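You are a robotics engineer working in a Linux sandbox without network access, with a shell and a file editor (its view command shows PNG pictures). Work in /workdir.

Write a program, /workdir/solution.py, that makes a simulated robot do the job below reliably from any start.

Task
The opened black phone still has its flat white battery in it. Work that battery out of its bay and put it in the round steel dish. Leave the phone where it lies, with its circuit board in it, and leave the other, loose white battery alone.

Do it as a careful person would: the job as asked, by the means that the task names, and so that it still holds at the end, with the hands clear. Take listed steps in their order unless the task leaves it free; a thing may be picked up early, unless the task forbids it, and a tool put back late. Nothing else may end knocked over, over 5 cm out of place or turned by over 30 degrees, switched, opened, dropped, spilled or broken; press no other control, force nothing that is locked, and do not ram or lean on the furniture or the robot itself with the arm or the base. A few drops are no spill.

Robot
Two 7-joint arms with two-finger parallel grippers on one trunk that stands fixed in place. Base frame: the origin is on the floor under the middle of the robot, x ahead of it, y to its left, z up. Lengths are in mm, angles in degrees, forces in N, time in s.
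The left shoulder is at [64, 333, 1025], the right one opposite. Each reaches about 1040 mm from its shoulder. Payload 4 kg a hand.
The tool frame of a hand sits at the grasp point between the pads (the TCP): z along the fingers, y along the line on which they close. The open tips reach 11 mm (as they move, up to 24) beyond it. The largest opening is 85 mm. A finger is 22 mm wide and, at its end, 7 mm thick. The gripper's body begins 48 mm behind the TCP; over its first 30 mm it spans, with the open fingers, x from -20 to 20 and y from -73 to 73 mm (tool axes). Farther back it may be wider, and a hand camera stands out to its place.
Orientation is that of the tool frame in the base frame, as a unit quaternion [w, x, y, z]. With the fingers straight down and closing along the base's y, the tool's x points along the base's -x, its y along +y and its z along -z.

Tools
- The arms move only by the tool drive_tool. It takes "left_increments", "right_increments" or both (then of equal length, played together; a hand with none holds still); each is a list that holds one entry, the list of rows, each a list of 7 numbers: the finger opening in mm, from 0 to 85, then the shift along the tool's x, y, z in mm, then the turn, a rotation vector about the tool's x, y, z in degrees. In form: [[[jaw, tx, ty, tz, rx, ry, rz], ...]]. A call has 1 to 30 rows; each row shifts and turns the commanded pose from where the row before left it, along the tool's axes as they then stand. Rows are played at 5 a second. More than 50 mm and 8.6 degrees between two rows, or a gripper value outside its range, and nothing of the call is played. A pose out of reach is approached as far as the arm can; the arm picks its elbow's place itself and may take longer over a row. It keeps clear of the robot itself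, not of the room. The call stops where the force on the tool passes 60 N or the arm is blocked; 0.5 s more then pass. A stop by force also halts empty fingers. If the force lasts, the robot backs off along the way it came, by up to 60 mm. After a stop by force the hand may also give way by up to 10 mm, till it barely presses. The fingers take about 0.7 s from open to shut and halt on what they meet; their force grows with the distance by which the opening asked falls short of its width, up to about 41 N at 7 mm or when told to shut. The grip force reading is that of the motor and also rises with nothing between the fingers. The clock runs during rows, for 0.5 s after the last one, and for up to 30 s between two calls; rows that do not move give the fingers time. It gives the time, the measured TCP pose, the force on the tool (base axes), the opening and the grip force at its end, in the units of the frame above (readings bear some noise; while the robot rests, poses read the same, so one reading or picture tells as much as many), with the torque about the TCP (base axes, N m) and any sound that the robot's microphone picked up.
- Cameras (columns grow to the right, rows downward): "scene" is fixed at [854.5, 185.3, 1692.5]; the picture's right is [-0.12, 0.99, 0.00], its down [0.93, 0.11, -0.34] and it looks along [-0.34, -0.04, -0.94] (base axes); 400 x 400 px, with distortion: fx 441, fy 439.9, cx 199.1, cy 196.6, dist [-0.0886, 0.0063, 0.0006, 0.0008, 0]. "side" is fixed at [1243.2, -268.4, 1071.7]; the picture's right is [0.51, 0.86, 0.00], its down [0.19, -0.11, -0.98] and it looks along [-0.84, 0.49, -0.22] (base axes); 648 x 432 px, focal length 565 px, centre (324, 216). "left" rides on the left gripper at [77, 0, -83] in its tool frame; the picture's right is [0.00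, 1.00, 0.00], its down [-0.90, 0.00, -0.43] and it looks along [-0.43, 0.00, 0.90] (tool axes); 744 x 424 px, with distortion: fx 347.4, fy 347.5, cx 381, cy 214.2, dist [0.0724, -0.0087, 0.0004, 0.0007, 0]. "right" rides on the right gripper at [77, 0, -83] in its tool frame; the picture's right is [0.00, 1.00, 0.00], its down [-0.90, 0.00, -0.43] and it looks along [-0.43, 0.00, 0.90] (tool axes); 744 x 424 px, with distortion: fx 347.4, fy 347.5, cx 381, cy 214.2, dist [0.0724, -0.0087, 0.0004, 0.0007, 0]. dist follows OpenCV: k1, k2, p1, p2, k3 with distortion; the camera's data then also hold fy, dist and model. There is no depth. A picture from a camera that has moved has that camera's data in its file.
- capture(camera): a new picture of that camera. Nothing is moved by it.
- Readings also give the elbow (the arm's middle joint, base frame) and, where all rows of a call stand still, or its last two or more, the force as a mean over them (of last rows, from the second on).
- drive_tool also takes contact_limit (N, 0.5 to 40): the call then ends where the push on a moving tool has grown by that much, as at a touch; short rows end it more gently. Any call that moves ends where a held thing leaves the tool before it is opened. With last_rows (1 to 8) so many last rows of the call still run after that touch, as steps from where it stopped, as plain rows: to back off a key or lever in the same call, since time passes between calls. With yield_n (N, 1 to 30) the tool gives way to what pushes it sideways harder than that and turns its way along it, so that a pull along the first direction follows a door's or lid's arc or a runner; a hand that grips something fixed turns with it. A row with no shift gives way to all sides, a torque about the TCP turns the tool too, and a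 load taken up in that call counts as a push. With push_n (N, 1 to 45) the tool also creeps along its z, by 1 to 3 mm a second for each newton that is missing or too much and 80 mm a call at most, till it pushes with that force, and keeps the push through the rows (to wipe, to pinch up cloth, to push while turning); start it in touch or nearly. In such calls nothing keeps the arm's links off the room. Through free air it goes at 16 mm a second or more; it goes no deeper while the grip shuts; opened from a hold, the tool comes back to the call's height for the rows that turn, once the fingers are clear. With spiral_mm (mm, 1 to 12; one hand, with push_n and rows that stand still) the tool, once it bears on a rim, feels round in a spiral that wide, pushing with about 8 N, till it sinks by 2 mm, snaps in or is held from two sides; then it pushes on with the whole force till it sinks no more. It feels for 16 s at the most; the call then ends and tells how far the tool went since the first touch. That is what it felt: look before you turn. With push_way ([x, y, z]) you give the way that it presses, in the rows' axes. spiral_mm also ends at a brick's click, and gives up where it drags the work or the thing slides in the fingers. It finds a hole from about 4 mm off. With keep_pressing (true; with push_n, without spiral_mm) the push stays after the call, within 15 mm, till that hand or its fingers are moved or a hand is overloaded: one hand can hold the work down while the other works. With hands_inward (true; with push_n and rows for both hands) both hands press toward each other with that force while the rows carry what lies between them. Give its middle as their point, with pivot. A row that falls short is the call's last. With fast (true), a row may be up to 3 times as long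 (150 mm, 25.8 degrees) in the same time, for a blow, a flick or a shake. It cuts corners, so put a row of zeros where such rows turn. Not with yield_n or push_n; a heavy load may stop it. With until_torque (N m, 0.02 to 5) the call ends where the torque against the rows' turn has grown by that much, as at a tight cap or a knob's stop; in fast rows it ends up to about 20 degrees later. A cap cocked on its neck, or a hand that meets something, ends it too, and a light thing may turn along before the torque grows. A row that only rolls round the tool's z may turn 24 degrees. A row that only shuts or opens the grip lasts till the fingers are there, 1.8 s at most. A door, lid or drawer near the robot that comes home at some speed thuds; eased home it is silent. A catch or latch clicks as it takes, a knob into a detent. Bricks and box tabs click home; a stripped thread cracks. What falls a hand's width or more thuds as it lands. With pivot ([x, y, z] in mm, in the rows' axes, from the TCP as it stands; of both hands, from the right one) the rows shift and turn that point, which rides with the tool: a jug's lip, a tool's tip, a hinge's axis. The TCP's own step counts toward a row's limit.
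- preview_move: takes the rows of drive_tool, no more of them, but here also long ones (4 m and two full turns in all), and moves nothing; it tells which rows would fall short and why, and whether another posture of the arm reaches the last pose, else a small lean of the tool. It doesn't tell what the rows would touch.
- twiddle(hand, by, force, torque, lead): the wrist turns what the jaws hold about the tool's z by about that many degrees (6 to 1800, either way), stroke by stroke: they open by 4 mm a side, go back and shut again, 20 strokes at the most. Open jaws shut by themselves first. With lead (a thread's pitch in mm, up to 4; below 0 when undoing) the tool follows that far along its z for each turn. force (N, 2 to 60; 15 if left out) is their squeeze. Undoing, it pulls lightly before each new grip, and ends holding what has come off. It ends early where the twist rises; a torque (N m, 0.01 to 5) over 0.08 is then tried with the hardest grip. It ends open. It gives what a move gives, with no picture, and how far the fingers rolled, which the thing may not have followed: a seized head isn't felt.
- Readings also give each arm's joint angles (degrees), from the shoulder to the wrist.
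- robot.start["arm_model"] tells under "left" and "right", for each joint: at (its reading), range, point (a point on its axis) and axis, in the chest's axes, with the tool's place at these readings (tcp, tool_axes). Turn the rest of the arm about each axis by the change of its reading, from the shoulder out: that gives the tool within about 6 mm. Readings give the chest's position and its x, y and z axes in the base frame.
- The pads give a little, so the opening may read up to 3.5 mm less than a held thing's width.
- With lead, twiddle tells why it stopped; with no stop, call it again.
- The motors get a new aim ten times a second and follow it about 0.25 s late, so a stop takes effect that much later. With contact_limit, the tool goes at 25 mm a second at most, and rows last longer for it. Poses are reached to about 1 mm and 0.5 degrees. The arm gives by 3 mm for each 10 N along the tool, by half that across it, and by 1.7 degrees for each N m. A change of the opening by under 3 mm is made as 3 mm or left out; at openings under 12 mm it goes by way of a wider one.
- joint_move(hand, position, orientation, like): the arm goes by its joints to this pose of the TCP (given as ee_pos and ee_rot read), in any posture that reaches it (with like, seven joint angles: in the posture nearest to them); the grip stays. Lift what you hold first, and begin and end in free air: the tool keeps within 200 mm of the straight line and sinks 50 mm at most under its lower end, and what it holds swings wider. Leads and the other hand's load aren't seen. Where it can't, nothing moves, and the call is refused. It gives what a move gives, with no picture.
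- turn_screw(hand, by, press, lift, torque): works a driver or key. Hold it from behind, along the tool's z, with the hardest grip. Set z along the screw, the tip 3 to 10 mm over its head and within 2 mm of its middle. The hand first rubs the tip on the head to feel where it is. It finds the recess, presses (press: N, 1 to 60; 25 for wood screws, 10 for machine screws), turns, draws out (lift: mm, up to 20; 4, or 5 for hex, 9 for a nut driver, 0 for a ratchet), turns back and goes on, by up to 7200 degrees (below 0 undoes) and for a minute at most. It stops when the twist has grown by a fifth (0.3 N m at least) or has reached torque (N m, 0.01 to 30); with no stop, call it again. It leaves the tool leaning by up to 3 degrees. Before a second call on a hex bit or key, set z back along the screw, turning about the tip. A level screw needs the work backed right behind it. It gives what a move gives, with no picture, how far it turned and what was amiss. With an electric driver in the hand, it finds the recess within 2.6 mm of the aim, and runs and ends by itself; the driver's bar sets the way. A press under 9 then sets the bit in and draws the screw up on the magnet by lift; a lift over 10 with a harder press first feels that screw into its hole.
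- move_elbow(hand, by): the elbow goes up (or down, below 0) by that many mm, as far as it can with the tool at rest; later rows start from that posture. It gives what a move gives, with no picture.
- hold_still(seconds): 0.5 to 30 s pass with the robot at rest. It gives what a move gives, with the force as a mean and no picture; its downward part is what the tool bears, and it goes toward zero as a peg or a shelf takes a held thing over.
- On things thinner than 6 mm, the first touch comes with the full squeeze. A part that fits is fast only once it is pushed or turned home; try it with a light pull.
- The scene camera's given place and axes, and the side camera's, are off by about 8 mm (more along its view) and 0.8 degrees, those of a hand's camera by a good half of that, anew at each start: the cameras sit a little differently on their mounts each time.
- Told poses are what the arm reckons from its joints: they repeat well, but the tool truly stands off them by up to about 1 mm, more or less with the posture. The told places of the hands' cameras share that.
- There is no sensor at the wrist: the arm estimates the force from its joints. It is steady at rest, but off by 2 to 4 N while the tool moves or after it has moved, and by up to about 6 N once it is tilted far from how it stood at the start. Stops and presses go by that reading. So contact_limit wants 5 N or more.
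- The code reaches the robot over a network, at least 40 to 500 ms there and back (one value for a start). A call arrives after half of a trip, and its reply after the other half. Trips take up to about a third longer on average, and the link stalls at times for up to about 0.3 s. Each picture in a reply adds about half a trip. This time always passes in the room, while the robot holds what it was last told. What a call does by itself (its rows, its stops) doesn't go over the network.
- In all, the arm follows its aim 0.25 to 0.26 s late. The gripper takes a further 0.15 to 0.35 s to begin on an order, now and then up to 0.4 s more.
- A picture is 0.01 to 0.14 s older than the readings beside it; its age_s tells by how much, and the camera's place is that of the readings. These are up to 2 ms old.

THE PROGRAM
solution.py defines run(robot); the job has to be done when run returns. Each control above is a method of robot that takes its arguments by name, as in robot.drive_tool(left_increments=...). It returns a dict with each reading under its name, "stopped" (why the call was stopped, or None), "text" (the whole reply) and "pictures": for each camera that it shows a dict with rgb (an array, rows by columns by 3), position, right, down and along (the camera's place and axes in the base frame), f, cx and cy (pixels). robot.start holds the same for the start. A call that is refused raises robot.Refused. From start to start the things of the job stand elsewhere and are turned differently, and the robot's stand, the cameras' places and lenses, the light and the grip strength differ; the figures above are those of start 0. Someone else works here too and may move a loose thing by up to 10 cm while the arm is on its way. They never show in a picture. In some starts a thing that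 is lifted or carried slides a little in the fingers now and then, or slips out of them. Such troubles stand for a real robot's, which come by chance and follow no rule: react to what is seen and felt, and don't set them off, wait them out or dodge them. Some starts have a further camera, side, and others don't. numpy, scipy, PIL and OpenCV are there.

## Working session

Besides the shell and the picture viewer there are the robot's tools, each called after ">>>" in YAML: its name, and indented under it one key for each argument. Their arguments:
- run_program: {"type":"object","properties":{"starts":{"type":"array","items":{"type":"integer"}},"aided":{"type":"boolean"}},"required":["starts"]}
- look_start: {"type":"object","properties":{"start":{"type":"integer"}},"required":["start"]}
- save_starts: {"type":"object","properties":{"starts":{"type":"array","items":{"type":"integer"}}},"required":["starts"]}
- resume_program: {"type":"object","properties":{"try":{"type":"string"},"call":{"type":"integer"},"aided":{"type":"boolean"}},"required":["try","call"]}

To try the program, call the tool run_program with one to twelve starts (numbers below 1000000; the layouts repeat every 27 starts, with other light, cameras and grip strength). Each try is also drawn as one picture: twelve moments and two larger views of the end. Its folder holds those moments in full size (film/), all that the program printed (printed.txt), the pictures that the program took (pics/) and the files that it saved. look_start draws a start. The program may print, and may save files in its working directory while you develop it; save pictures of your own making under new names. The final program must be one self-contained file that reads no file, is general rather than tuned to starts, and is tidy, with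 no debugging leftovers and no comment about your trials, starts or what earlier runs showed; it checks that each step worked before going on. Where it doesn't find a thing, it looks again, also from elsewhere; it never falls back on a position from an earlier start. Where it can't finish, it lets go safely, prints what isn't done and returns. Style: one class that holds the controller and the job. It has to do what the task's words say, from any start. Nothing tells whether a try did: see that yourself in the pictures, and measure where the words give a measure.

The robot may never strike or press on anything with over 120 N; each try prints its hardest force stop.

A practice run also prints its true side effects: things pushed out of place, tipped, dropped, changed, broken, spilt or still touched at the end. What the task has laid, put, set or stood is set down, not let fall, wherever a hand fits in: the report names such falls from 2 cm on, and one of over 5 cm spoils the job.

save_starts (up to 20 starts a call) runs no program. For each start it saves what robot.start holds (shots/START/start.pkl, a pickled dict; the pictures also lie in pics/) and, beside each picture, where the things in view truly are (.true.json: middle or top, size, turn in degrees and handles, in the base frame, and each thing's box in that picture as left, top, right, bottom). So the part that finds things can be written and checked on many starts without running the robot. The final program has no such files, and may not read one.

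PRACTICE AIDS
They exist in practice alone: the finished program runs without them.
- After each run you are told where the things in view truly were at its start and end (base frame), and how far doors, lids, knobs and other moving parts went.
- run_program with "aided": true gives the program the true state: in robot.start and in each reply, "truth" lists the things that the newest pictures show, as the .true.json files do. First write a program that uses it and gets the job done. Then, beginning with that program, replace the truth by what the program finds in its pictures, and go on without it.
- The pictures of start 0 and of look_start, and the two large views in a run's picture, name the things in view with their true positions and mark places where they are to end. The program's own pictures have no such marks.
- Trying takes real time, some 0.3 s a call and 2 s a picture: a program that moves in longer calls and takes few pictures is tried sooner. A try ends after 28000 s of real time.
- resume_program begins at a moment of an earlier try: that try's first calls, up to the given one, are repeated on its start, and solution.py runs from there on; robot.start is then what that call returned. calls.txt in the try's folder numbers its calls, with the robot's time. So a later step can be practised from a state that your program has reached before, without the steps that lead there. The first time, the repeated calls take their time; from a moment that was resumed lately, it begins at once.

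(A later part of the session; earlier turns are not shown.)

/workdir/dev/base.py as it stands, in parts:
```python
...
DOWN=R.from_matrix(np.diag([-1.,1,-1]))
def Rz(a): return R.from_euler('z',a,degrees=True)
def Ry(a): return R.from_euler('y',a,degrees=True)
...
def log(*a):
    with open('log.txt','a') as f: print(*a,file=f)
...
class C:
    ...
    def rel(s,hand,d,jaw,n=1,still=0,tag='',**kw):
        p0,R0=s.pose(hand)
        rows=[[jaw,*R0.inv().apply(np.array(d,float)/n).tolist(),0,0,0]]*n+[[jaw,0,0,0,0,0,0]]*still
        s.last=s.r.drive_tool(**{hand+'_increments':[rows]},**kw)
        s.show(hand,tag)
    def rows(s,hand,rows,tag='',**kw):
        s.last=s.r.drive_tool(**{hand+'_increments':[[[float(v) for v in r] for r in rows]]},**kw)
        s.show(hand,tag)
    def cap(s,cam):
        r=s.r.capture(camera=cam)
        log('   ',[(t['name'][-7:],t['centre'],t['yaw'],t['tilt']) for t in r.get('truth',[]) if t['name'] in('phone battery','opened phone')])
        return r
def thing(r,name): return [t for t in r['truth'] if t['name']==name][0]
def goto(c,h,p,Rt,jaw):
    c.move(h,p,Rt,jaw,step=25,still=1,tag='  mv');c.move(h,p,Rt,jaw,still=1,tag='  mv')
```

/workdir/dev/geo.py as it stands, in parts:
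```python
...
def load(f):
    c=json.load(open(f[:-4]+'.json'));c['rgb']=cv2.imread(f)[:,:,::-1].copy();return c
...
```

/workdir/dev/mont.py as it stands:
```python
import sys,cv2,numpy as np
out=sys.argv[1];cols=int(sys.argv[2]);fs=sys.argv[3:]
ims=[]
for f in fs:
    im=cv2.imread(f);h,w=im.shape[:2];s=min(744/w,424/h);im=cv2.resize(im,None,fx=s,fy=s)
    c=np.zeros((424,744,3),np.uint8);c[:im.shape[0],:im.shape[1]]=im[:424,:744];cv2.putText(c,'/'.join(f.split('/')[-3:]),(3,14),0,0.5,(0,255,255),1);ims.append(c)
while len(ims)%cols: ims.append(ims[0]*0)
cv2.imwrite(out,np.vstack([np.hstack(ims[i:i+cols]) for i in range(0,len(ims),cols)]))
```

```bash
cd /workdir; d=$(ls -d runs/* | tail -1); ls $d; grep RESULT $d/log.txt; grep -v '^  [mou]' $d/log.txt | sed 's/ T \[[^]]*\]//' | head -60| cut -c1-150
```

```text
calls.txt
film
film.png
log.txt
pics
printed.txt
solution.py
RESULT 0 20 [61] 23.3 63.2 18.0
RESULT 0 20 [64, 61] 0 61.5 0.4
RESULT 0 10 [61] 0 67.9 15.3
RESULT 0 30 [61] 23.3 67.9 18.6
RESULT 0 20 [0] 23.3 67.6 23.3
RESULT 0 20 [63] 23.3 67.9 18.6
RESULT 0 20 [64] 23.3 67.6 18.3
RESULT 0 10 [64] 23.2 67.6 17.5
RESULT 0 10 [63] 0 62.9 9.2
RESULT 10 20 [61] 23.3 67.9 19.7
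RESULT 10 10 [61] 23.3 67.6 20.5
RESULT 10 20 [64] 23.3 67.6 17.8
RESULT -10 20 [61] 23.3 69.6 23.0
RESULT 20 20 [61] 23.3 67.6 18.3
    [('battery', [673.0, -139.0, 767.0], -92.0, 0), ('d phone', [673.0, -126.0, 765.0], -92.0, 0)]
TRIAL 0 20 [61] 0
t t 9.5 [ 673.2 -138.8  782.9] eul [-91.94  -0.08  -0.08] F [1.5, -0.9, 0.5] gap 68.4 0.7 row 6 (right hand): the force on the tool ch 
push t 12.7 [ 675.8 -138.4  783.1] eul [-92.11  -0.49   0.32] F [0.5, -0.3, 19.7] gap 67.3 0.1  
close t 14.5 [ 675.3 -138.   784.1] eul [-92.27  -0.65   0.15] F [-3.8, -4.0, 24.0] gap 63.2 15.8  
lift t 15.4 [ 675.2 -137.8  784.2] eul [-92.11  -0.57   0.07] F [0.3, -2.0, 16.6] gap 63.2 18.5  
lift t 16.4 [ 675.3 -137.7  784.3] eul [-92.27  -0.65   0.15] F [1.4, -1.4, 12.1] gap 63.2 17.9  
lift t 17.3 [ 675.2 -137.7  784.5] eul [-92.27  -0.57   0.07] F [4.0, -0.8, 7.1] gap 63.2 18.1  
lift t 18.2 [ 674.9 -137.8  784.6] eul [-92.27  -0.57   0.07] F [3.9, 0.0, 6.5] gap 63.2 17.7  
lift t 19.1 [ 674.4 -137.9  784.6] eul [-92.27  -0.41   0.07] F [3.1, -0.1, 4.3] gap 63.2 17.9  
lift t 20.1 [ 673.9 -138.1  784.6] eul [-92.27  -0.24   0.08] F [3.1, -0.1, 3.6] gap 63.2 17.5  
lift t 21.0 [ 673.4 -138.3  784.8] eul [-92.11  -0.24   0.08] F [2.1, 0.5, 3.3] gap 63.2 17.4  
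lift t 21.9 [ 673.  -138.7  785. ] eul [-92.27  -0.24   0.08] F [2.3, 0.6, 0.7] gap 63.2 18.2  
hold t 27.7 [ 672.4 -139.3  784.7] eul [-92.11  -0.16  -0.  ] F [1.0, 0.3, 2.0] gap 63.2 18.1  
    [('battery', [672.0, -139.0, 767.0], -92.0, 0), ('d phone', [673.0, -126.0, 765.0], -92.0, 0)]
hold t 33.7 [ 672.3 -139.5  784.7] eul [-92.27  -0.16  -0.  ] F [0.7, -0.1, 2.1] gap 63.2 18.0  
hold t 39.5 [ 672.3 -139.6  784.7] eul [-92.27  -0.16  -0.  ] F [0.7, 0.0, 2.1] gap 63.2 18.3  
hold t 45.2 [ 672.3 -139.7  784.7] eul [-92.27  -0.16  -0.  ] F [0.8, 0.0, 2.3] gap 63.2 18.0  
RESULT 0 20 [61] 23.3 63.2 18.0
    [('battery', [672.0, -140.0, 767.0], -92.0, 0), ('d phone', [673.0, -126.0, 765.0], -92.0, 0)]
TRIAL 0 20 [64, 61] 0
t t 52.8 [ 671.5 -139.7  783.3] eul [-91.78  -0.17   0.32] F [2.0, -1.4, 0.2] gap 68.7 0.8 row 6 (right hand): the force on the tool ch 
push t 56.4 [ 674.8 -138.9  781.4] eul [-91.94  -0.41   0.24] F [-1.2, -1.1, 17.1] gap 71.3 8.2  
close t 59.6 [ 676.2 -138.3  784. ] eul [-92.1   -0.57   0.39] F [-2.6, -2.3, 23.6] gap 65.2 16.9  
close t 61.2 [ 675.5 -138.2  784.8] eul [-92.1   -1.38   0.22] F [-4.7, 0.0, 25.7] gap 62.3 15.7  
lift t 62.8 [ 676.7 -137.8  785.3] eul [-91.94  -1.38   0.38] F [0.3, -0.7, 16.9] gap 62.1 8.4  
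lift t 64.5 [ 674.4 -137.9  785.9] eul [-91.94  -1.3    0.3 ] F [0.2, -0.8, 1.4] gap 61.5 0.4 row 1 (right hand): the held thing left the  
RESULT 0 20 [64, 61] 0 61.5 0.4
    [('battery', [678.0, -138.0, 767.0], -92.0, 0), ('d phone', [678.0, -124.0, 765.0], -92.0, 0)]
TRIAL 0 10 [61] 0
t t 72.6 [ 679.1 -137.4  783.9] eul [-91.94   0.08  -0.08] F [2.1, 0.3, -0.5] gap 66.4 0.1  
push t 75.9 [ 681.3 -137.4  782.8] eul [-92.11   0.16   0.17] F [5.2, -0.1, 7.4] gap 67.6 8.2  
close t 77.0 [ 680.1 -137.8  783. ] eul [-92.27   0.57  -0.07] F [5.4, -0.6, 6.0] gap 67.9 15.3 row 1 (right hand): the held thing left the  
RESULT 0 10 [61] 0 67.9 15.3
    [('battery', [677.0, -138.0, 767.0], -92.0, 0), ('d phone', [676.0, -124.0, 765.0], -92.0, 0)]
TRIAL 0 30 [61] 0
t t 85.2 [ 677.6 -138.   783.4] eul [-92.27  -0.01   0.32] F [1.4, 1.2, 1.0] gap 67.6 0.4 row 6 (right hand): the force on the tool ch 
push t 87.9 [ 678.  -137.1  777.1] eul [-92.11   0.16   0.33] F [-7.6, -4.7, 29.0] gap 76.0 20.8  
close t 89.4 [ 678.5 -137.   777.1] eul [-92.27   0.16   0.33] F [-6.2, -4.0, 28.6] gap 76.0 21.0  
lift t 90.9 [ 680.5 -137.1  780.5] eul [-92.27   0.72   0.42] F [0.7, -0.1, 21.3] gap 71.3 17.5  
lift t 92.3 [ 681.3 -137.1  782.4] eul [-92.19   0.48   0.5 ] F [3.4, 0.5, 16.5] gap 67.9 19.3  
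lift t 93.2 [ 681.  -137.1  782.7] eul [-92.19   0.15   0.65] F [3.5, 0.3, 11.9] gap 67.9 18.4  
lift t 94.2 [ 680.7 -137.   782.9] eul [-92.27   0.07   0.57] F [4.5, 0.7, 9.1] gap 67.9 18.9  
lift t 95.1 [ 680.3 -137.   782.9] eul [-92.27   0.07   0.57] F [4.1, 0.9, 5.7] gap 67.9 19.2  
lift t 96.0 [ 679.7 -137.3  783.1] eul [-92.27  -0.01   0.49] F [4.5, 1.3, 3.9] gap 67.9 18.6  
lift t 97.0 [ 679.3 -137.4  783.1] eul [-92.27   0.07   0.57] F [3.2, 1.1, 3.0] gap 67.9 18.9  
lift t 97.9 [ 679.1 -137.4  783.3] eul [-92.27   0.07   0.57] F [3.9, 1.5, 2.0] gap 67.9 19.5  
hold t 103.7 [ 678.  -137.9  783.1] eul [-92.27   0.31   0.49] F [2.3, 0.6, 2.4] gap 67.9 19.4  
    [('battery', [675.0, -138.0, 769.0], -92.0, 3), ('d phone', [675.0, -124.0, 767.0], -92.0, 3)]
hold t 109.8 [ 677.6 -138.   783. ] eul [-92.19   0.31   0.49] F [1.5, 0.3, 2.6] gap 67.9 18.8  
hold t 115.5 [ 677.5 -138.   783. ] eul [-92.27   0.39   0.58] F [1.1, 0.3, 2.6] gap 67.9 18.8  
hold t 121.2 [ 677.4 -137.9  782.8] eul [-92.27   0.39   0.58] F [0.9, 0.4, 3.0] gap 67.9 18.6  
RESULT 0 30 [61] 23.3 67.9 18.6
    [('battery', [674.0, -138.0, 767.0], -92.0, 0), ('d phone', [674.0, -125.0, 765.0], -92.0, 0)]
TRIAL 0 20 [0] 0
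t t 129.0 [ 674.1 -138.1  782.4] eul [-92.27  -0.08  -0.08] F [1.5, -1.0, 3.2] gap 69.9 1.6  
push t 132.2 [ 674.9 -137.6  777.5] eul [-92.27   0.49   0.01] F [-2.2, -2.0, 18.8] gap 75.7 14.8  
close t 133.8 [ 675.7 -137.4  777.9] eul [-92.27   0.73   0.1 ] F [0.6, -1.7, 19.1] gap 74.8 18.1  
lift t 135.4 [ 677.4 -137.5  782.7] eul [-92.27   0.08   0.08] F [4.3, -0.4, 18.5] gap 67.9 23.7  
lift t 136.4 [ 677.1 -137.6  782.8] eul [-92.43   0.08   0.08] F [4.6, 0.2, 13.7] gap 67.9 23.6  
```

```bash
cd /workdir; cat dev/base.py > solution.py; cat >> solution.py <<'E'
def run(robot):
    c=C(robot);h='right'
    c.rows(h,[[61,0,0,-6,0,0,0],[61,0,0,0,0,0,0]]+[[61,0,0,0,0,0,-22.5]]*4+[[61,0,0,3,0,0,0]],'turn')
    c.rel(h,[0,0,0],72,still=2,tag='open')
    c.rel(h,[0,0,25],72,tag='up')
    c.cap(h)
    for tilt,depth,j in [(0,4,61),(0,5,61),(0,7,61),(0,5,0),(0,7,0),(15,5,61),(15,7,61),(15,7,0),(25,7,0),(0,3.2,61),(0,2.5,61)]:
        b=thing(c.cap(h),'phone battery');B=np.array(b['centre']);B[2]=771.5
        log('TRIAL',tilt,depth,j,b['tilt'])
        Rt=Rz(b['yaw'])*DOWN*Ry(-tilt)
        corner=Rt.apply([11*np.sign(tilt)*(1 if Rt.apply([1,0,0])[2]<0 else -1),0,18.5])
        P=B-corner-[0,0,depth]
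        goto(c,h,P+[0,0,15],Rt,70)
        goto(c,h,P,Rt,70)
        c.rel(h,[0,0,0],j,still=3,tag='close')
        c.rel(h,[0,0,5],j,tag='lift');held=0
        t0=c.last['time']
        for i in range(6):
            if c.last['stopped'] or c.last[h+'_grip_force']<1: break
            c.rel(h,[0,0,0],j,still=29,tag='  hold')
            held=c.last['time']-t0
            if i in(0,5): c.cap(h)
        log('RESULT',tilt,depth,j,round(held,1),c.last[h+'_finger_gap'],c.last[h+'_grip_force'])
        if c.last[h+'_grip_force']>1:c.rel(h,[0,0,-4.5],j,tag='  down')
        c.rel(h,[0,0,0],70,still=2,tag='  open')
        c.rel(h,[0,0,20],70,tag='  up')
E
```

```text
(no output)
```

>>> resume_program:
  try: "006_start25"
  call: 79
  aided: true

```text
start 25: the program ran to its end; ended at 596 s after 184 calls; force stops 0; side effects: none; picture: runs/011_start25/film.png
truly, at the start (base frame, mm): phone battery middle [673.0, -183.0, 767.0], turned -92.0 degrees; steel parts dish middle [941.0, 60.0, 781.0], turned 92.0 degrees; camera gasket middle [682.0, -24.0, 763.0], turned -58.0 degrees; sprung arm of the tweezers middle [656.0, -314.0, 767.0], turned to 4.2 degrees (shut 4.0, open 0.0); steel tweezers middle [657.0, -312.0, 763.0], turned 52.0 degrees
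truly, at the end (base frame, mm): phone battery middle [674.0, -178.0, 769.0], turned -2.0 degrees; steel parts dish middle [941.0, 60.0, 781.0], turned 92.0 degrees; opened phone middle [673.0, -170.0, 765.0], turned -92.0 degrees; repair mat middle [725.0, -192.0, 762.0], turned -90.0 degrees; main board middle [675.0, -115.0, 766.0], turned -92.0 degrees; board screw middle [672.0, -112.0, 764.0], turned -92.0 degrees; power key middle [787.0, -121.0, 763.0], turned -142.0 degrees; cleaning brush middle [788.0, -250.0, 772.0], turned -118.0 degrees; speaker cover middle [753.0, -67.0, 763.0], turned -104.0 degrees; sprung arm of the tweezers middle [656.0, -314.0, 767.0], turned to 4.2 degrees (shut 4.0, open 0.0); pry tool middle [726.0, -307.0, 763.0], turned -126.0 degrees; steel tweezers middle [658.0, -312.0, 763.0], turned 52.0 degrees; camera gasket middle [682.0, -24.0, 763.0], turned -58.0 degrees; sim card middle [820.0, -112.0, 762.0], turned -88.0 degrees; sim tray middle [813.0, -68.0, 765.0], turned -85.0 degrees; precision screwdriver middle [814.0, -289.0, 770.0], turned -120.0 degrees
truly, parts that move: sprung arm of the tweezers turns from 4 (shut) to 0 (open) degrees: 4.2 at the start, 4.2 to 4.2 on the way, 4.2 at the end; screwdriver swivel cap turns from 0 (shut) to 360 (open) degrees: -0 at the start, -0 to -0 on the way, -0 at the end
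```

```bash
cd /workdir; d=$(ls -d runs/* | tail -1); grep -v '^  [mouhd]' $d/log.txt | sed 's/ T \[[^]]*\]//; s/, (.d phone.*//; s/eul \[[^]]*\]//' | cut -c1-130;  python3 dev/mont.py view/a.png 2 $(ls $d/pics/*.png | grep -v 000_ | tail -n +8| head -4)
```

```text
turn t 122.4 [ 673.8 -183.1  788.2]  F [0.6, 1.7, 0.2] gap 62.8 20.2  
open t 124.4 [ 673.9 -182.9  788.2]  F [0.7, 1.7, 0.3] gap 72.0 0.0  
up t 125.4 [ 674.2 -183.2  812.4]  F [1.2, 1.0, -0.2] gap 72.0 0.1  
    [('battery', [673.0, -183.0, 769.0], -2.0, 0)
    [('battery', [673.0, -183.0, 769.0], -2.0, 0)
TRIAL 0 4 61 0
close t 131.5 [ 672.5 -182.9  785.5]  F [1.0, 0.3, 0.1] gap 63.1 21.1  
lift t 132.3 [ 673.3 -182.8  790.7]  F [0.4, 0.4, -1.9] gap 63.1 20.4  
    [('battery', [674.0, -183.0, 774.0], -2.0, 0)
    [('battery', [674.0, -183.0, 774.0], -2.0, 0)
RESULT 0 4 61 39.9 63.1 20.6
    [('battery', [674.0, -183.0, 769.0], -2.0, 0)
TRIAL 0 5 61 0
close t 181.4 [ 674.2 -182.8  785.9]  F [1.4, 1.2, -0.1] gap 62.8 17.4  
lift t 182.2 [ 673.7 -182.9  790.7]  F [1.9, 0.8, -1.3] gap 63.1 0.3  
RESULT 0 5 61 0 63.1 0.3
    [('battery', [673.0, -182.0, 769.0], -2.0, 0)
TRIAL 0 7 61 0
close t 190.7 [ 673.6 -181.3  783.3]  F [0.8, 1.0, -0.9] gap 62.8 21.2  
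lift t 191.5 [ 673.3 -181.5  788.2]  F [1.0, 0.9, -2.5] gap 62.8 21.2  
    [('battery', [673.0, -181.0, 774.0], -2.0, 0)
    [('battery', [673.0, -181.0, 774.0], -2.0, 0)
RESULT 0 7 61 39.8 62.8 21.1
    [('battery', [673.0, -181.0, 769.0], -2.0, 0)
TRIAL 0 5 0 0
close t 240.9 [ 673.6 -180.9  785.2]  F [1.2, -0.3, -0.1] gap 63.1 35.4  
lift t 241.7 [ 672.9 -180.7  789.4]  F [1.1, 0.6, -1.5] gap 63.1 35.7  
    [('battery', [674.0, -181.0, 773.0], -2.0, 0)
    [('battery', [674.0, -181.0, 773.0], -2.0, 0)
RESULT 0 5 0 40.0 63.1 36.0
    [('battery', [674.0, -181.0, 769.0], -2.0, 0)
TRIAL 0 7 0 0
close t 291.2 [ 674.8 -181.2  783.3]  F [0.8, 1.3, -0.9] gap 63.1 35.5  
lift t 292.0 [ 674.  -181.1  787.4]  F [1.2, 1.3, -2.2] gap 63.1 36.0  
    [('battery', [674.0, -181.0, 774.0], -2.0, 0)
    [('battery', [674.0, -181.0, 774.0], -2.0, 0)
RESULT 0 7 0 39.8 63.1 36.1
    [('battery', [674.0, -181.0, 769.0], -2.0, 0)
TRIAL 15 5 61 0
close t 341.2 [ 680.1 -180.6  787.2]  F [-0.4, 1.2, -0.5] gap 62.8 17.4  
lift t 342.1 [ 679.6 -181.1  791.5]  F [-0.1, 1.9, -2.6] gap 62.8 17.2  
    [('battery', [674.0, -180.0, 773.0], -2.0, 0)
    [('battery', [674.0, -180.0, 773.0], -2.0, 0)
RESULT 15 5 61 39.8 62.8 17.6
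    [('battery', [674.0, -180.0, 769.0], -2.0, 0)
TRIAL 15 7 61 0
close t 391.5 [ 679.1 -180.   785.2]  F [1.3, -0.6, 1.3] gap 63.1 16.7  
lift t 392.5 [ 679.9 -180.   790.8]  F [0.4, -0.5, -0.5] gap 63.1 16.7  
    [('battery', [674.0, -180.0, 774.0], -2.0, 0)
    [('battery', [674.0, -180.0, 774.0], -2.0, 0)
RESULT 15 7 61 39.8 63.1 17.2
    [('battery', [674.0, -180.0, 769.0], -2.0, 0)
TRIAL 15 7 0 0
close t 441.9 [ 680.  -180.1  785.3]  F [-0.2, 0.3, 0.7] gap 62.8 35.4  
lift t 442.8 [ 680.1 -179.5  789.8]  F [0.0, 0.2, -0.8] gap 62.8 35.8  
    [('battery', [674.0, -179.0, 774.0], -2.0, 0)
    [('battery', [674.0, -179.0, 774.0], -2.0, 0)
RESULT 15 7 0 39.9 62.8 35.6
    [('battery', [674.0, -179.0, 769.0], -2.0, 0)
TRIAL 25 7 0 0
close t 492.4 [ 676.8 -179.   786.8]  F [0.9, 1.0, 0.4] gap 63.1 35.6  
lift t 493.3 [ 676.4 -179.   790.8]  F [1.3, 1.2, -1.3] gap 63.1 35.5  
    [('battery', [674.0, -179.0, 773.0], -2.0, 0)
    [('battery', [674.0, -179.0, 773.0], -2.0, 0)
RESULT 25 7 0 39.8 63.1 35.8
    [('battery', [675.0, -179.0, 769.0], -2.0, 0)
TRIAL 0 3.2 61 0
close t 543.1 [ 675.4 -179.1  786.7]  F [0.4, 1.0, -0.9] gap 63.1 16.8  
lift t 543.9 [ 675.3 -179.4  792. ]  F [-0.1, 0.6, -3.1] gap 63.1 17.3  
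    [('battery', [675.0, -179.0, 774.0], -2.0, 0)
    [('battery', [675.0, -179.0, 774.0], -2.0, 0)
RESULT 0 3.2 61 39.9 63.1 17.2
    [('battery', [675.0, -178.0, 769.0], -2.0, 0)
TRIAL 0 2.5 61 0
close t 593.1 [ 675.6 -178.   789.5]  F [0.4, 1.3, 2.9] gap 61.6 0.8  
lift t 594.0 [ 674.8 -178.   792.4]  F [0.5, 1.6, -1.1] gap 61.6 0.0  
RESULT 0 2.5 61 0 61.6 0.0
```

```bash
cd /workdir; cat > dev/kin.py <<'E'
import numpy as np,pickle
from scipy.spatial.transform import Rotation as R
def fk(m,q):
    T=np.eye(3);t=np.zeros(3);pts=[];axs=[]
    for p,a,d in zip(m['point'],m['axis'],np.array(q)-m['at']):
        p=T@p+t;a=T@a;a/=np.linalg.norm(a);pts.append(p);axs.append(a)
        M=R.from_rotvec(a*np.radians(d)).as_matrix();T=M@T;t=M@(t-p)+p
    return T@m['tcp']+t,T@np.array(m['tool_axes']).T,np.array(pts),np.array(axs)
if __name__=='__main__':
    np.set_printoptions(suppress=True,precision=1)
    d=pickle.load(open('shots/25/start.pkl','rb'))
    m=d['arm_model']['right']
    for q in ([-4.7, 61.5, -50.7, 55.3, 43.8, 79.5, 144.3],[11.1, 84.2, -46.9, 5.1, 42.5, 106.8, 164.5],[-22.0, 93.3, -88.3, 112.2, 138.6, 90.0, 89.5]):
        p,M,pts,ax=fk(m,q);print(p+[0,0,1024.9],pts[3]+[0,0,1024.9])
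    for h in('left','right'):
      m=d['arm_model'][h]
      for q4 in (2,5,10,15,20,25,30):
        p,M,pts,ax=fk(m,[0,90,0,q4,0,0,0]);print(h,q4,p,pts[5],np.linalg.norm(pts[5]-[60,330 if h=='left' else -330,0]),M[:,0])
    for s in range(27):
        d=pickle.load(open(f'shots/{s}/start.pkl','rb'))
        print(s,np.array(d['left_joint angles']),np.array(d['left_elbow']),np.array(d['right_joint angles']))
E
python3 dev/kin.py
```

```text
[ 673.3 -183.9  866.4] [ 425.5 -367.8 1230. ]
[ 693.6 -171.   790.5] [ 471.7 -256.8 1072. ]
[ 662.8 -184.1  792.1] [ 445.5 -498.2 1007. ]
left 2 [1104.2  328.4  -21.8] [794.9 328.7 -11. ] 734.9394443800901 [ 0. -0.  1.]
left 5 [1102.2  328.4  -54.4] [793.9 328.7 -27.4] 734.367129083155 [ 0.1 -0.   1. ]
left 10 [1095.1  328.4 -108.3] [790.3 328.7 -54.6] 732.3187308255214 [ 0.2 -0.   1. ]
left 15 [1083.3  328.4 -161.5] [784.4 328.7 -81.4] 728.9059925975121 [ 0.3 -0.   1. ]
left 20 [1066.9  328.4 -213.4] [ 776.1  328.7 -107.5] 724.1358299694137 [ 0.3 -0.   0.9]
left 25 [1046.1  328.4 -263.6] [ 765.6  328.7 -132.8] 718.0179225384393 [ 0.4 -0.   0.9]
left 30 [1021.   328.4 -311.9] [ 753.   328.8 -157.2] 710.5647082739397 [ 0.5 -0.   0.9]
right 2 [1104.2 -328.7  -21.8] [ 794.9 -328.9  -10.9] 734.9424489404819 [ 0. -0.  1.]
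right 5 [1102.2 -328.7  -54.4] [ 793.9 -328.9  -27.4] 734.3673223149586 [ 0.1 -0.   1. ]
right 10 [1095.1 -328.7 -108.4] [ 790.3 -328.9  -54.6] 732.3142306796099 [ 0.2 -0.   1. ]
right 15 [1083.3 -328.6 -161.5] [ 784.3 -328.9  -81.3] 728.8967974432782 [ 0.3 -0.   1. ]
right 20 [1066.9 -328.6 -213.4] [ 776.1 -328.9 -107.5] 724.1219475539806 [ 0.3 -0.   0.9]
right 25 [1046.1 -328.6 -263.7] [ 765.6 -328.9 -132.8] 717.9993699412834 [ 0.4 -0.   0.9]
right 30 [1020.9 -328.6 -312. ] [ 752.9 -328.9 -157.1] 710.541511853643 [ 0.5 -0.   0.9]
0 [  51.4    9.6   64.7   87.2   -8.7   88.6 -166.8] [ 113.9  275.9 1438.9] [ 12.5  20.7 -25.9  77.    8.9  84.1 142.2]
1 [  35.8   25.3   74.1   83.9  -24.3   88.7 -142.8] [ 216.2  228.9 1402.2] [   0.6   25.4   43.6   67.6  -17.2   93.3 -140.9]
2 [   6.6    6.4   24.6   87.    -2.6   87.2 -162. ] [ 109.9  329.9 1442.9] [ 44.9  17.5   1.1  75.7  -0.3  86.8 136.2]
3 [ -8.6  18.  -25.   85.3   7.7  78.4 163.1] [ 184.9  355.1 1426. ] [  6.4  19.3 -32.3  72.8  10.2  90.6 142.8]
4 [ -1.8  12.8 -29.9  87.    6.4  81.9 151.6] [ 150.1  338.9 1436.1] [-25.2  30.7 -64.5  79.1  27.4  87.  142.5]
5 [  1.6   5.2 -15.5  88.2   1.4  86.8 162.9] [  97.  335. 1444.] [-11.5  28.  -45.6  77.9  19.8  82.2 146.8]
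6 [  27.4   29.8   50.9   77.1  -22.7   83.5 -158. ] [ 252.8  238.  1387. ] [ 14.6  21.1 -24.3  73.8   8.5  86.8 142. ]
7 [  58.    17.5   77.5   93.7  -17.3   82.7 -158.8] [ 139.2  223.1 1424. ] [ 14.1  36.  -27.   65.5  15.6  81.9 141.2]
8 [  0.   13.1 -28.8  83.7   6.3  84.8 151.2] [ 152.   336.2 1435.2] [-20.4  19.  -57.9  88.4  16.2  81.5 141.5]
9 [ -7.7  14.  -18.6  84.2   4.6  82.6 169.2] [ 158.   349.  1433.1] [  3.4  18.8 -35.2  73.8  10.8  90.7 143.1]
10 [  68.1   18.1  104.1   92.3  -17.7   92.2 -144. ] [ 122.9  208.  1422.9] [   6.    27.    48.1   76.2  -19.8   85.3 -139.6]
11 [-19.3  22.2 -44.   83.7  15.5  80.2 154.8] [ 204.   388.2 1415.9] [ -31.9    5.5    9.5   97.6   -0.9   77.  -138.5]
12 [  61.2   17.6   85.7   86.7  -17.6   91.7 -156.2] [ 133.9  218.  1423.9] [  -9.6   24.9   35.3   76.5  -14.1   83.  -136. ]
13 [-20.1   4.8 -36.8  88.5   2.9  87.7 163.2] [  87.1  347.  1444. ] [ -28.1    4.7   12.6   92.3   -1.    83.1 -139.3]
14 [ -1.7  13.4 -30.6  86.8   6.9  81.6 150.7] [ 155.2  339.1 1435. ] [-32.9  34.6 -76.6  82.5  33.6  88.6 138.2]
15 [  2.6   7.  -17.1  85.9   2.1  87.4 160.4] [ 109.2  332.9 1443.2] [ -1.9  18.5 -39.4  80.6  11.7  85.  143. ]
16 [ -1.9   7.6 -22.6  87.4   2.9  85.6 159.2] [ 113.   338.  1442.1] [-30.9  21.8 -74.9  82.1  21.2  91.7 137.8]
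17 [ -2.7  15.5 -36.3  78.9   9.1  88.5 147.2] [ 169.1  341.8 1431. ] [-21.6  33.3 -53.3  80.5  26.7  79.3 147.9]
18 [-22.2  23.9 -47.2  88.4  17.9  75.5 152.9] [ 210.9  400.  1411.1] [ -4.5  30.3 -40.9  75.5  19.6  81.2 144.4]
19 [ -2.6  27.2 -32.8  78.8  14.7  78.2 149.7] [ 249.   345.  1401.2] [-11.2  15.8 -46.1  78.8  11.3  90.  146.1]
20 [-101.8  -30.4  -66.6  111.2  -27.9   82.7 -137.7] [  96.1  115.  1384.8] [ 21.9  23.2 -17.8  72.6   7.   85.3 141.1]
21 [-18.4  22.5 -43.8  82.8  15.6  80.8 154.4] [ 207.2  386.  1414.9] [ -8.3  29.8 -45.1  75.7  20.8  82.7 144.6]
22 [-12.2   7.6 -32.8  91.    4.2  82.6 159. ] [ 108.9  347.  1442. ] [  7.2  19.  -31.   72.5   9.7  91.  143.4]
23 [  14.     9.6   28.5   89.2   -4.6   82.3 -165.2] [ 133.  318. 1439.] [ 16.   21.5 -22.8  74.9   8.2  85.2 141.9]
24 [  48.7   12.7   60.2   87.3  -11.1   86.4 -168.3] [ 131.2  261.8 1434.1] [ 17.1  24.4 -23.2  81.    9.6  76.5 139.3]
25 [  7.6  19.3 -30.5  75.1   9.7  88.  143. ] [ 196.   318.1 1423. ] [-39.6  18.2 -76.5  85.7  17.7  89.8 143.6]
26 [  27.1   22.1   51.7   85.4  -17.4   80.8 -154.8] [ 209.1  263.1 1413. ] [ 23.8  27.  -18.1  78.6   8.4  75.8 137.9]
```

```bash
cd /workdir; cat > dev/core0.py <<'E'
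import numpy as np
from scipy.optimize import least_squares
from scipy.spatial.transform import Rotation as R
np.set_printoptions(suppress=True,precision=2)
UP=np.array([0,0,1.])
DOWN=R.from_matrix(np.diag([-1.,1,-1]))
def turn(axis,a): return R.from_euler(axis,a,degrees=True)
def tool(yaw,lean=0.): return turn('z',yaw)*DOWN*turn('y',lean)
def log(*a):
    with open('log.txt','a') as f: print(*a,file=f)
def reach(g): return float(np.interp(g,[0,20,40,55,64,70,85],[24.1,24.0,22.4,20.1,18.3,16.6,11]))
def thing(r,name): return [t for t in r['truth'] if t['name']==name][0]
class C:
    def __init__(s,robot):
        s.r=robot; s.last=robot.start; s.aim={h:s.pose(h) for h in('left','right')}; s.jaw={h:85. for h in s.aim}
        s.model=robot.start['arm_model'];s.chest=np.array(robot.start['chest position'])
    def pose(s,h): return np.array(s.last[h+'_ee_pos']),R.from_quat(s.last[h+'_ee_rot'],scalar_first=True)
    def fk(s,h,q):
        m=s.model[h];T=np.eye(3);t=np.zeros(3)
        for p,a,d in zip(m['point'],m['axis'],np.array(q)-m['at']):
            p=T@p+t;M=R.from_rotvec(T@a*np.radians(d)).as_matrix();T=M@T;t=M@(t-p)+p
        return T@m['tcp']+t+s.chest,R.from_matrix(T@np.array(m['tool_axes']).T)
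    def shoulder(s,h): return np.array([*s.model[h]['point'][0][:2],0])+s.chest
    def stretch(s,h,p,Rt): return np.linalg.norm(p-Rt.apply([0,0,309.5])-s.shoulder(h))
    def posture(s,h,p,Rt):
        w=p-Rt.apply([0,0,309.5])-s.shoulder(h);az=np.degrees(np.arctan2(w[1],w[0]))
        q=np.array([az*s.model[h]['axis'][0][2],60,0,50,0,70,0.])
        best=None
        for q7 in(-90,90):
            q[6]=q7
            def f(q):
                a,b=s.fk(h,q);return np.r_[a-p,(b.inv()*Rt).as_rotvec()*300,0.05*q[2]]
            r=least_squares(f,q,bounds=np.array(s.model[h]['range']).T,max_nfev=40)
            if best is None or r.cost<best.cost:best=r
        return best.x
    def show(s,hand,tag=''):
        L=s.last;p,Rc=s.pose(hand)
        extra=[l[:120] for l in L['text'].split('\n') if not l.startswith(('left_','right_','chest','time','stopped')) and 'joints allow' not in l]
        log(tag,hand[0],'t',L['time'],p,'aim',s.aim[hand][0],'eul',np.round((DOWN.inv()*turn('z',0)*Rc).as_euler('ZYX',degrees=True),2),'F',L[hand+'_contact_force'],'T',L[hand+'_torque'],'gap',L[hand+'_finger_gap'],L[hand+'_grip_force'],(L['stopped'] or '')[11:55],extra or '','q',np.round(L[hand+'_joint angles']).astype(int).tolist(),'elb',np.round(L[hand+'_elbow']).astype(int).tolist())
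    def swing(s,h,p,Rt):
        q=s.posture(h,p,Rt)
        s.last=s.r.joint_move(hand=h,position=p.tolist(),orientation=Rt.as_quat(scalar_first=True).tolist(),like=q.tolist())
        s.aim[h]=(p,Rt);s.show(h,'swing %s'%np.round(q))
    def play(s,h,steps,tag='',**kw):
        p0,R0=s.aim[h];rows=[]
        for jaw,p,Rt in steps:
            rows.append([float(jaw),*R0.inv().apply(p-p0).tolist(),*(R0.inv()*Rt).as_rotvec(degrees=True).tolist()]);p0,R0=p,Rt
        s.last=s.r.drive_tool(**{h+'_increments':[rows]},**kw);s.jaw[h]=jaw
        s.aim[h]=s.pose(h) if s.last['stopped'] or 'out of reach' in s.last['text'] else (p0,R0)
        s.show(h,tag)
    def move(s,h,p=None,Rt=None,jaw=None,step=30,still=0,tag='',**kw):
        p0,R0=s.aim[h];p=p0 if p is None else np.array(p,float);Rt=R0 if Rt is None else Rt;jaw=s.jaw[h] if jaw is None else jaw
        rv=(R0.inv()*Rt).as_rotvec(degrees=True)
        n=int(max(1,np.ceil(np.linalg.norm(p-p0)/step),np.ceil(np.linalg.norm(rv)/8)))
        st=[(jaw,p0+(p-p0)*k/n,R0*R.from_rotvec(rv*k/n,degrees=True)) for k in range(1,n+1)]
        st+=st[-1:]*still
        for i in range(0,len(st),30): s.play(h,st[i:i+30],tag,**kw)
    def view(s,h,target,dist,off=0):
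        d=target-s.shoulder(h);az=np.degrees(np.arctan2(d[1],d[0]))
        for lean in range(25,70,3):
            Rt=tool(az+180+off,lean)
            p=target-Rt.apply(np.array([77,0,-83])+dist*np.array([-.43,0,.9]))
            if s.stretch(h,p,Rt)<715: break
        return p,Rt
    def cap(s,cam):
        r=s.r.capture(camera=cam)
        log('   ',[(t['name'][-7:],t['centre'],t['yaw'],t['tilt']) for t in r.get('truth',[]) if t['name'] in('phone battery','opened phone','steel parts dish')])
        return r
E
cat dev/core0.py > solution.py; cat >> solution.py <<'E'
def run(robot):
    c=C(robot)
    B=np.array(thing(robot.start,'phone battery')['centre']);D=np.array(thing(robot.start,'steel parts dish')['centre'])
    h=min(c.aim,key=lambda h:np.linalg.norm(B-c.shoulder(h)))
    c.swing(h,*c.view(h,B,260))
    c.move(h,still=1)
    c.cap(h)
    c.move(h,*c.view(h,B,165),still=1);c.cap(h)
    yaw=-92 if h=='right' else 88
    for up in(50,8):
        for lean in range(0,40):
            Rt=tool(yaw,lean);p=B+[0,0,up+2]-Rt.apply([0,0,17])
            if c.stretch(h,p,Rt)<731:break
        log('lean',lean)
        c.move(h,p,Rt,68,still=1);c.cap(h)
    c.move(h,*c.view(h,B,260),jaw=85)
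    if h=='right':
        p,Rt=c.aim[h];c.move(h,[450,-350,1050])
        c.swing('left',*c.view('left',D,300))
    else: c.move('left',*c.view('left',D,300))
    c.move('left',still=1);c.cap('left')
    c.move('left',*c.view('left',D,210),still=1);c.cap('left');c.cap('scene')
E
python3 - <<'E'
import sys;sys.path.insert(0,'/workdir')
from solution import *
print(tool(180,25).apply([0,0,1]),tool(180,25).apply([1,0,0]),tool(-92,15).apply([0,0,1]))
E
```

```text
[ 0.42 -0.   -0.91] [ 0.91 -0.    0.42] [ 0.01  0.26 -0.97]
```

>>> run_program:
  starts: [0,2,9,13,19,20,25]
  aided: true

```text
start 0: the program ran to its end; ended at 27 s after 16 calls; force stops 0; side effects: none; picture: runs/012_start0/film.png
truly, at the start (base frame, mm): phone battery middle [755.0, 34.0, 767.0], turned -92.0 degrees; steel parts dish middle [697.0, 360.0, 781.0], turned -168.0 degrees; sprung arm of the tweezers middle [738.0, -97.0, 767.0], turned to 4.2 degrees (shut 4.0, open 0.0); steel tweezers middle [740.0, -95.0, 763.0], turned 52.0 degrees
truly, at the end (base frame, mm): phone battery middle [755.0, 34.0, 767.0], turned -92.0 degrees; steel parts dish middle [697.0, 360.0, 781.0], turned -168.0 degrees; camera gasket middle [764.0, 193.0, 763.0], turned -58.0 degrees; speaker cover middle [835.0, 150.0, 763.0], turned -104.0 degrees; main board middle [757.0, 102.0, 766.0], turned -92.0 degrees; sim tray middle [895.0, 149.0, 765.0], turned -85.0 degrees; fingerprint sensor middle [871.0, 119.0, 763.0], turned -94.0 degrees; volume key middle [919.0, 157.0, 763.0], turned -113.0 degrees; opened phone middle [755.0, 47.0, 765.0], turned -92.0 degrees; sim card middle [902.0, 126.0, 762.0], turned 3.0 degrees; sim card middle [902.0, 105.0, 762.0],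 turned -88.0 degrees; repair mat middle [807.0, 25.0, 762.0], turned -90.0 degrees; sprung arm of the tweezers middle [738.0, -97.0, 767.0], turned to 4.2 degrees (shut 4.0, open 0.0); steel tweezers middle [740.0, -95.0, 763.0], turned 52.0 degrees; picture frame middle [1097.0, 376.0, 818.0], turned -90.0 degrees; cleaning brush middle [870.0, -33.0, 772.0], turned -118.0 degrees
truly, parts that move: sprung arm of the tweezers turns from 4 (shut) to 0 (open) degrees: 4.2 at the start, 4.2 to 4.2 on the way, 4.2 at the end

start 2: the program ran to its end; ended at 27 s after 16 calls; force stops 0; side effects: none; picture: runs/012_start2/film.png
truly, at the start (base frame, mm): phone battery middle [673.0, 146.0, 767.0], turned -92.0 degrees; steel parts dish middle [749.0, 417.0, 781.0], turned 2.0 degrees; sprung arm of the tweezers middle [656.0, 15.0, 767.0], turned to 4.2 degrees (shut 4.0, open 0.0); steel tweezers middle [658.0, 17.0, 763.0], turned 52.0 degrees
truly, at the end (base frame, mm): phone battery middle [673.0, 146.0, 767.0], turned -92.0 degrees; steel parts dish middle [749.0, 417.0, 781.0], turned 2.0 degrees; camera gasket middle [682.0, 305.0, 763.0], turned -58.0 degrees; speaker cover middle [753.0, 262.0, 763.0], turned -104.0 degrees; key seal middle [837.0, 293.0, 763.0], turned -98.0 degrees; sim tray middle [813.0, 261.0, 765.0], turned -85.0 degrees; volume key middle [837.0, 269.0, 763.0], turned -113.0 degrees; fingerprint sensor middle [789.0, 231.0, 763.0], turned -94.0 degrees; main board middle [675.0, 214.0, 766.0], turned -92.0 degrees; board screw middle [672.0, 217.0, 764.0], turned -92.0 degrees; sim card middle [820.0, 238.0, 762.0], turned 3.0 degrees; power key middle [787.0, 208.0, 763.0], turned -142.0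 degrees; sim card middle [820.0, 217.0, 762.0], turned -88.0 degrees; opened phone middle [673.0, 159.0, 765.0], turned -92.0 degrees; repair mat middle [725.0, 137.0, 762.0], turned -90.0 degrees; picture frame middle [1047.0, 376.0, 818.0], turned -90.0 degrees
truly, parts that move: sprung arm of the tweezers turns from 4 (shut) to 0 (open) degrees: 4.2 at the start, 4.2 to 4.2 on the way, 4.2 at the end; screwdriver swivel cap turns from 0 (shut) to 360 (open) degrees: -0 at the start, -0 to -0 on the way, -0 at the end

start 9: the program ran to its end; ended at 35 s after 17 calls; force stops 0; side effects: none; picture: runs/012_start9/film.png
truly, at the start (base frame, mm): phone battery middle [723.0, -132.0, 767.0], turned -92.0 degrees; steel parts dish middle [646.0, 257.0, 781.0], turned 91.0 degrees
truly, at the end (base frame, mm): phone battery middle [723.0, -132.0, 767.0], turned -92.0 degrees; steel parts dish middle [646.0, 257.0, 781.0], turned 91.0 degrees; camera gasket middle [732.0, 27.0, 763.0], turned -58.0 degrees; speaker cover middle [803.0, -16.0, 763.0], turned -104.0 degrees; main board middle [725.0, -64.0, 766.0], turned -92.0 degrees; sim tray middle [863.0, -17.0, 765.0], turned -85.0 degrees; steel tweezers middle [707.0, -261.0, 763.0], turned 52.0 degrees; sprung arm of the tweezers middle [706.0, -263.0, 767.0], turned to 4.2 degrees (shut 4.0, open 0.0); sim card middle [870.0, -40.0, 762.0], turned 3.0 degrees; opened phone middle [723.0, -119.0, 765.0], turned -92.0 degrees; sim card middle [870.0, -61.0, 762.0], turned -88.0 degrees; swollen battery middle [675.0, -599.0, 764.0], turned -82.0 degrees; pry tool middle [776.0, -256.0, 763.0], turned -126.0 degrees
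truly, parts that move: sprung arm of the tweezers turns from 4 (shut) to 0 (open) degrees: 4.2 at the start, 4.2 to 4.2 on the way, 4.2 at the end; screwdriver swivel cap turns from 0 (shut) to 360 (open) degrees: -0 at the start, -0 to -0 on the way, -0 at the end

start 13: the program ran to its end; ended at 35 s after 17 calls; force stops 0; side effects: none; picture: runs/012_start13/film.png
truly, at the start (base frame, mm): phone battery middle [773.0, -166.0, 767.0], turned -92.0 degrees; steel parts dish middle [890.0, 294.0, 781.0], turned 143.0 degrees
truly, at the end (base frame, mm): phone battery middle [773.0, -166.0, 767.0], turned -92.0 degrees; steel parts dish middle [890.0, 294.0, 781.0], turned 143.0 degrees; picture frame middle [1147.0, 326.0, 818.0], turned -90.0 degrees; speaker cover middle [853.0, -50.0, 763.0], turned -104.0 degrees; sim tray middle [913.0, -51.0, 765.0], turned -85.0 degrees; sim card middle [920.0, -74.0, 762.0], turned 3.0 degrees; sim card middle [920.0, -95.0, 762.0], turned -88.0 degrees; main board middle [775.0, -98.0, 766.0], turned -92.0 degrees; steel tweezers middle [757.0, -295.0, 763.0], turned 52.0 degrees; sprung arm of the tweezers middle [756.0, -297.0, 767.0], turned to 4.2 degrees (shut 4.0, open 0.0)
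truly, parts that move: sprung arm of the tweezers turns from 4 (shut) to 0 (open) degrees: 4.2 at the start, 4.2 to 4.2 on the way, 4.2 at the end; screwdriver swivel cap turns from 0 (shut) to 360 (open) degrees: -0 at the start, -0 to -0 on the way, -0 at the end

start 19: the program ran to its end; ended at 37 s after 17 calls; force stops 0; side effects: none; picture: runs/012_start19/film.png
truly, at the start (base frame, mm): phone battery middle [673.0, -110.0, 767.0], turned -92.0 degrees; steel parts dish middle [724.0, 139.0, 781.0], turned -5.0 degrees; camera gasket middle [682.0, 49.0, 763.0], turned -58.0 degrees; main board middle [675.0, -42.0, 766.0], turned -92.0 degrees; speaker cover middle [753.0, 6.0, 763.0], turned -104.0 degrees; opened phone middle [673.0, -97.0, 765.0], turned -92.0 degrees; sprung arm of the tweezers middle [656.0, -241.0, 767.0], turned to 4.2 degrees (shut 4.0, open 0.0); steel tweezers middle [657.0, -239.0, 763.0], turned 52.0 degrees; sim tray middle [813.0, 5.0, 765.0], turned -85.0 degrees
truly, at the end (base frame, mm): phone battery middle [673.0, -110.0, 767.0], turned -92.0 degrees; steel parts dish middle [724.0, 139.0, 781.0], turned -5.0 degrees; camera gasket middle [682.0, 49.0, 763.0], turned -58.0 degrees; speaker cover middle [753.0, 6.0, 763.0], turned -104.0 degrees; key seal middle [837.0, 37.0, 763.0], turned -98.0 degrees; sim tray middle [813.0, 5.0, 765.0], turned -85.0 degrees; main board middle [675.0, -42.0, 766.0], turned -92.0 degrees; fingerprint sensor middle [789.0, -25.0, 763.0], turned -94.0 degrees; volume key middle [837.0, 13.0, 763.0], turned -113.0 degrees; sim card middle [820.0, -18.0, 762.0], turned 3.0 degrees; power key middle [787.0, -48.0, 763.0], turned -142.0 degrees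; sim card middle [820.0, -39.0, 762.0], turned -88.0 degrees; opened phone middle [673.0, -97.0, 765.0], turned -92.0 degrees; repair mat middle [725.0, -119.0, 762.0], turned -90.0 degrees; cleaning brush middle [788.0, -177.0, 772.0], turned -118.0 degrees; steel tweezers middle [657.0, -239.0, 763.0], turned 52.0 degrees
truly, parts that move: sprung arm of the tweezers turns from 4 (shut) to 0 (open) degrees: 4.2 at the start, 4.2 to 4.2 on the way, 4.2 at the end; screwdriver swivel cap turns from 0 (shut) to 360 (open) degrees: -0 at the start, -0 to -0 on the way, -0 at the end

start 20: the program ran to its end; ended at 24 s after 16 calls; force stops 0; side effects: none; picture: runs/012_start20/film.png
truly, at the start (base frame, mm): phone battery middle [673.0, 48.0, 767.0], turned -92.0 degrees; steel parts dish middle [721.0, 367.0, 781.0], turned -53.0 degrees; sprung arm of the tweezers middle [656.0, -83.0, 767.0], turned to 4.2 degrees (shut 4.0, open 0.0); steel tweezers middle [658.0, -81.0, 763.0], turned 52.0 degrees; opened phone middle [673.0, 61.0, 765.0], turned -92.0 degrees; pry tool middle [726.0, -76.0, 763.0], turned -126.0 degrees; main board middle [675.0, 116.0, 766.0], turned -92.0 degrees; repair mat middle [725.0, 39.0, 762.0], turned -90.0 degrees
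truly, at the end (base frame, mm): phone battery middle [673.0, 48.0, 767.0], turned -92.0 degrees; steel parts dish middle [721.0, 367.0, 781.0], turned -53.0 degrees; camera gasket middle [682.0, 207.0, 763.0], turned -58.0 degrees; speaker cover middle [753.0, 164.0, 763.0], turned -104.0 degrees; key seal middle [837.0, 195.0, 763.0], turned -98.0 degrees; sim tray middle [813.0, 163.0, 765.0], turned -85.0 degrees; volume key middle [837.0, 171.0, 763.0], turned -113.0 degrees; main board middle [675.0, 116.0, 766.0], turned -92.0 degrees; fingerprint sensor middle [789.0, 133.0, 763.0], turned -94.0 degrees; sim card middle [820.0, 140.0, 762.0], turned 3.0 degrees; sim card middle [820.0, 119.0, 762.0], turned -88.0 degrees; opened phone middle [673.0, 61.0, 765.0], turned -92.0 degrees; repair mat middle [725.0, 39.0, 762.0], turned -90.0 degrees; picture frame middle [1047.0, 326.0, 818.0], turned -90.0 degrees; sprung arm of the tweezers middle [656.0, -83.0, 767.0], turned to 4.2 degrees (shut 4.0, open 0.0); steel tweezers middle [658.0, -81.0, 763.0], turned 52.0 degrees
truly, parts that move: sprung arm of the tweezers turns from 4 (shut) to 0 (open) degrees: 4.2 at the start, 4.2 to 4.2 on the way, 4.2 at the end

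start 25: the program ran to its end; ended at 32 s after 17 calls; force stops 0; side effects: none; picture: runs/012_start25/film.png
truly, at the start (base frame, mm): phone battery middle [673.0, -183.0, 767.0], turned -92.0 degrees; steel parts dish middle [941.0, 60.0, 781.0], turned 92.0 degrees; camera gasket middle [682.0, -24.0, 763.0], turned -58.0 degrees; sprung arm of the tweezers middle [656.0, -314.0, 767.0], turned to 4.2 degrees (shut 4.0, open 0.0); steel tweezers middle [657.0, -312.0, 763.0], turned 52.0 degrees
truly, at the end (base frame, mm): phone battery middle [673.0, -183.0, 767.0], turned -92.0 degrees; steel parts dish middle [941.0, 60.0, 781.0], turned 92.0 degrees; key seal middle [837.0, -36.0, 763.0], turned -98.0 degrees; volume key middle [837.0, -60.0, 763.0], turned -113.0 degrees; sim tray middle [813.0, -68.0, 765.0], turned -85.0 degrees; sim card middle [820.0, -91.0, 762.0], turned 3.0 degrees; speaker cover middle [753.0, -67.0, 763.0], turned -104.0 degrees; sim card middle [820.0, -112.0, 762.0], turned -88.0 degrees; fingerprint sensor middle [789.0, -98.0, 763.0], turned -94.0 degrees; power key middle [787.0, -121.0, 763.0], turned -142.0 degrees; picture frame middle [1047.0, 326.0, 818.0], turned -90.0 degrees; main board middle [675.0, -115.0, 766.0], turned -92.0 degrees; repair mat middle [725.0, -192.0, 762.0], turned -90.0 degrees; cleaning brush middle [788.0, -250.0, 772.0], turned -118.0 degrees; sprung arm of the tweezers middle [656.0, -314.0, 767.0], turned to 4.2 degrees (shut 4.0, open 0.0); opened phone middle [673.0, -170.0, 765.0], turned -92.0 degrees
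truly, parts that move: sprung arm of the tweezers turns from 4 (shut) to 0 (open) degrees: 4.2 at the start, 4.2 to 4.2 on the way, 4.2 at the end; screwdriver swivel cap turns from 0 (shut) to 360 (open) degrees: -0 at the start, -0 to -0 on the way, -0 at the end
```

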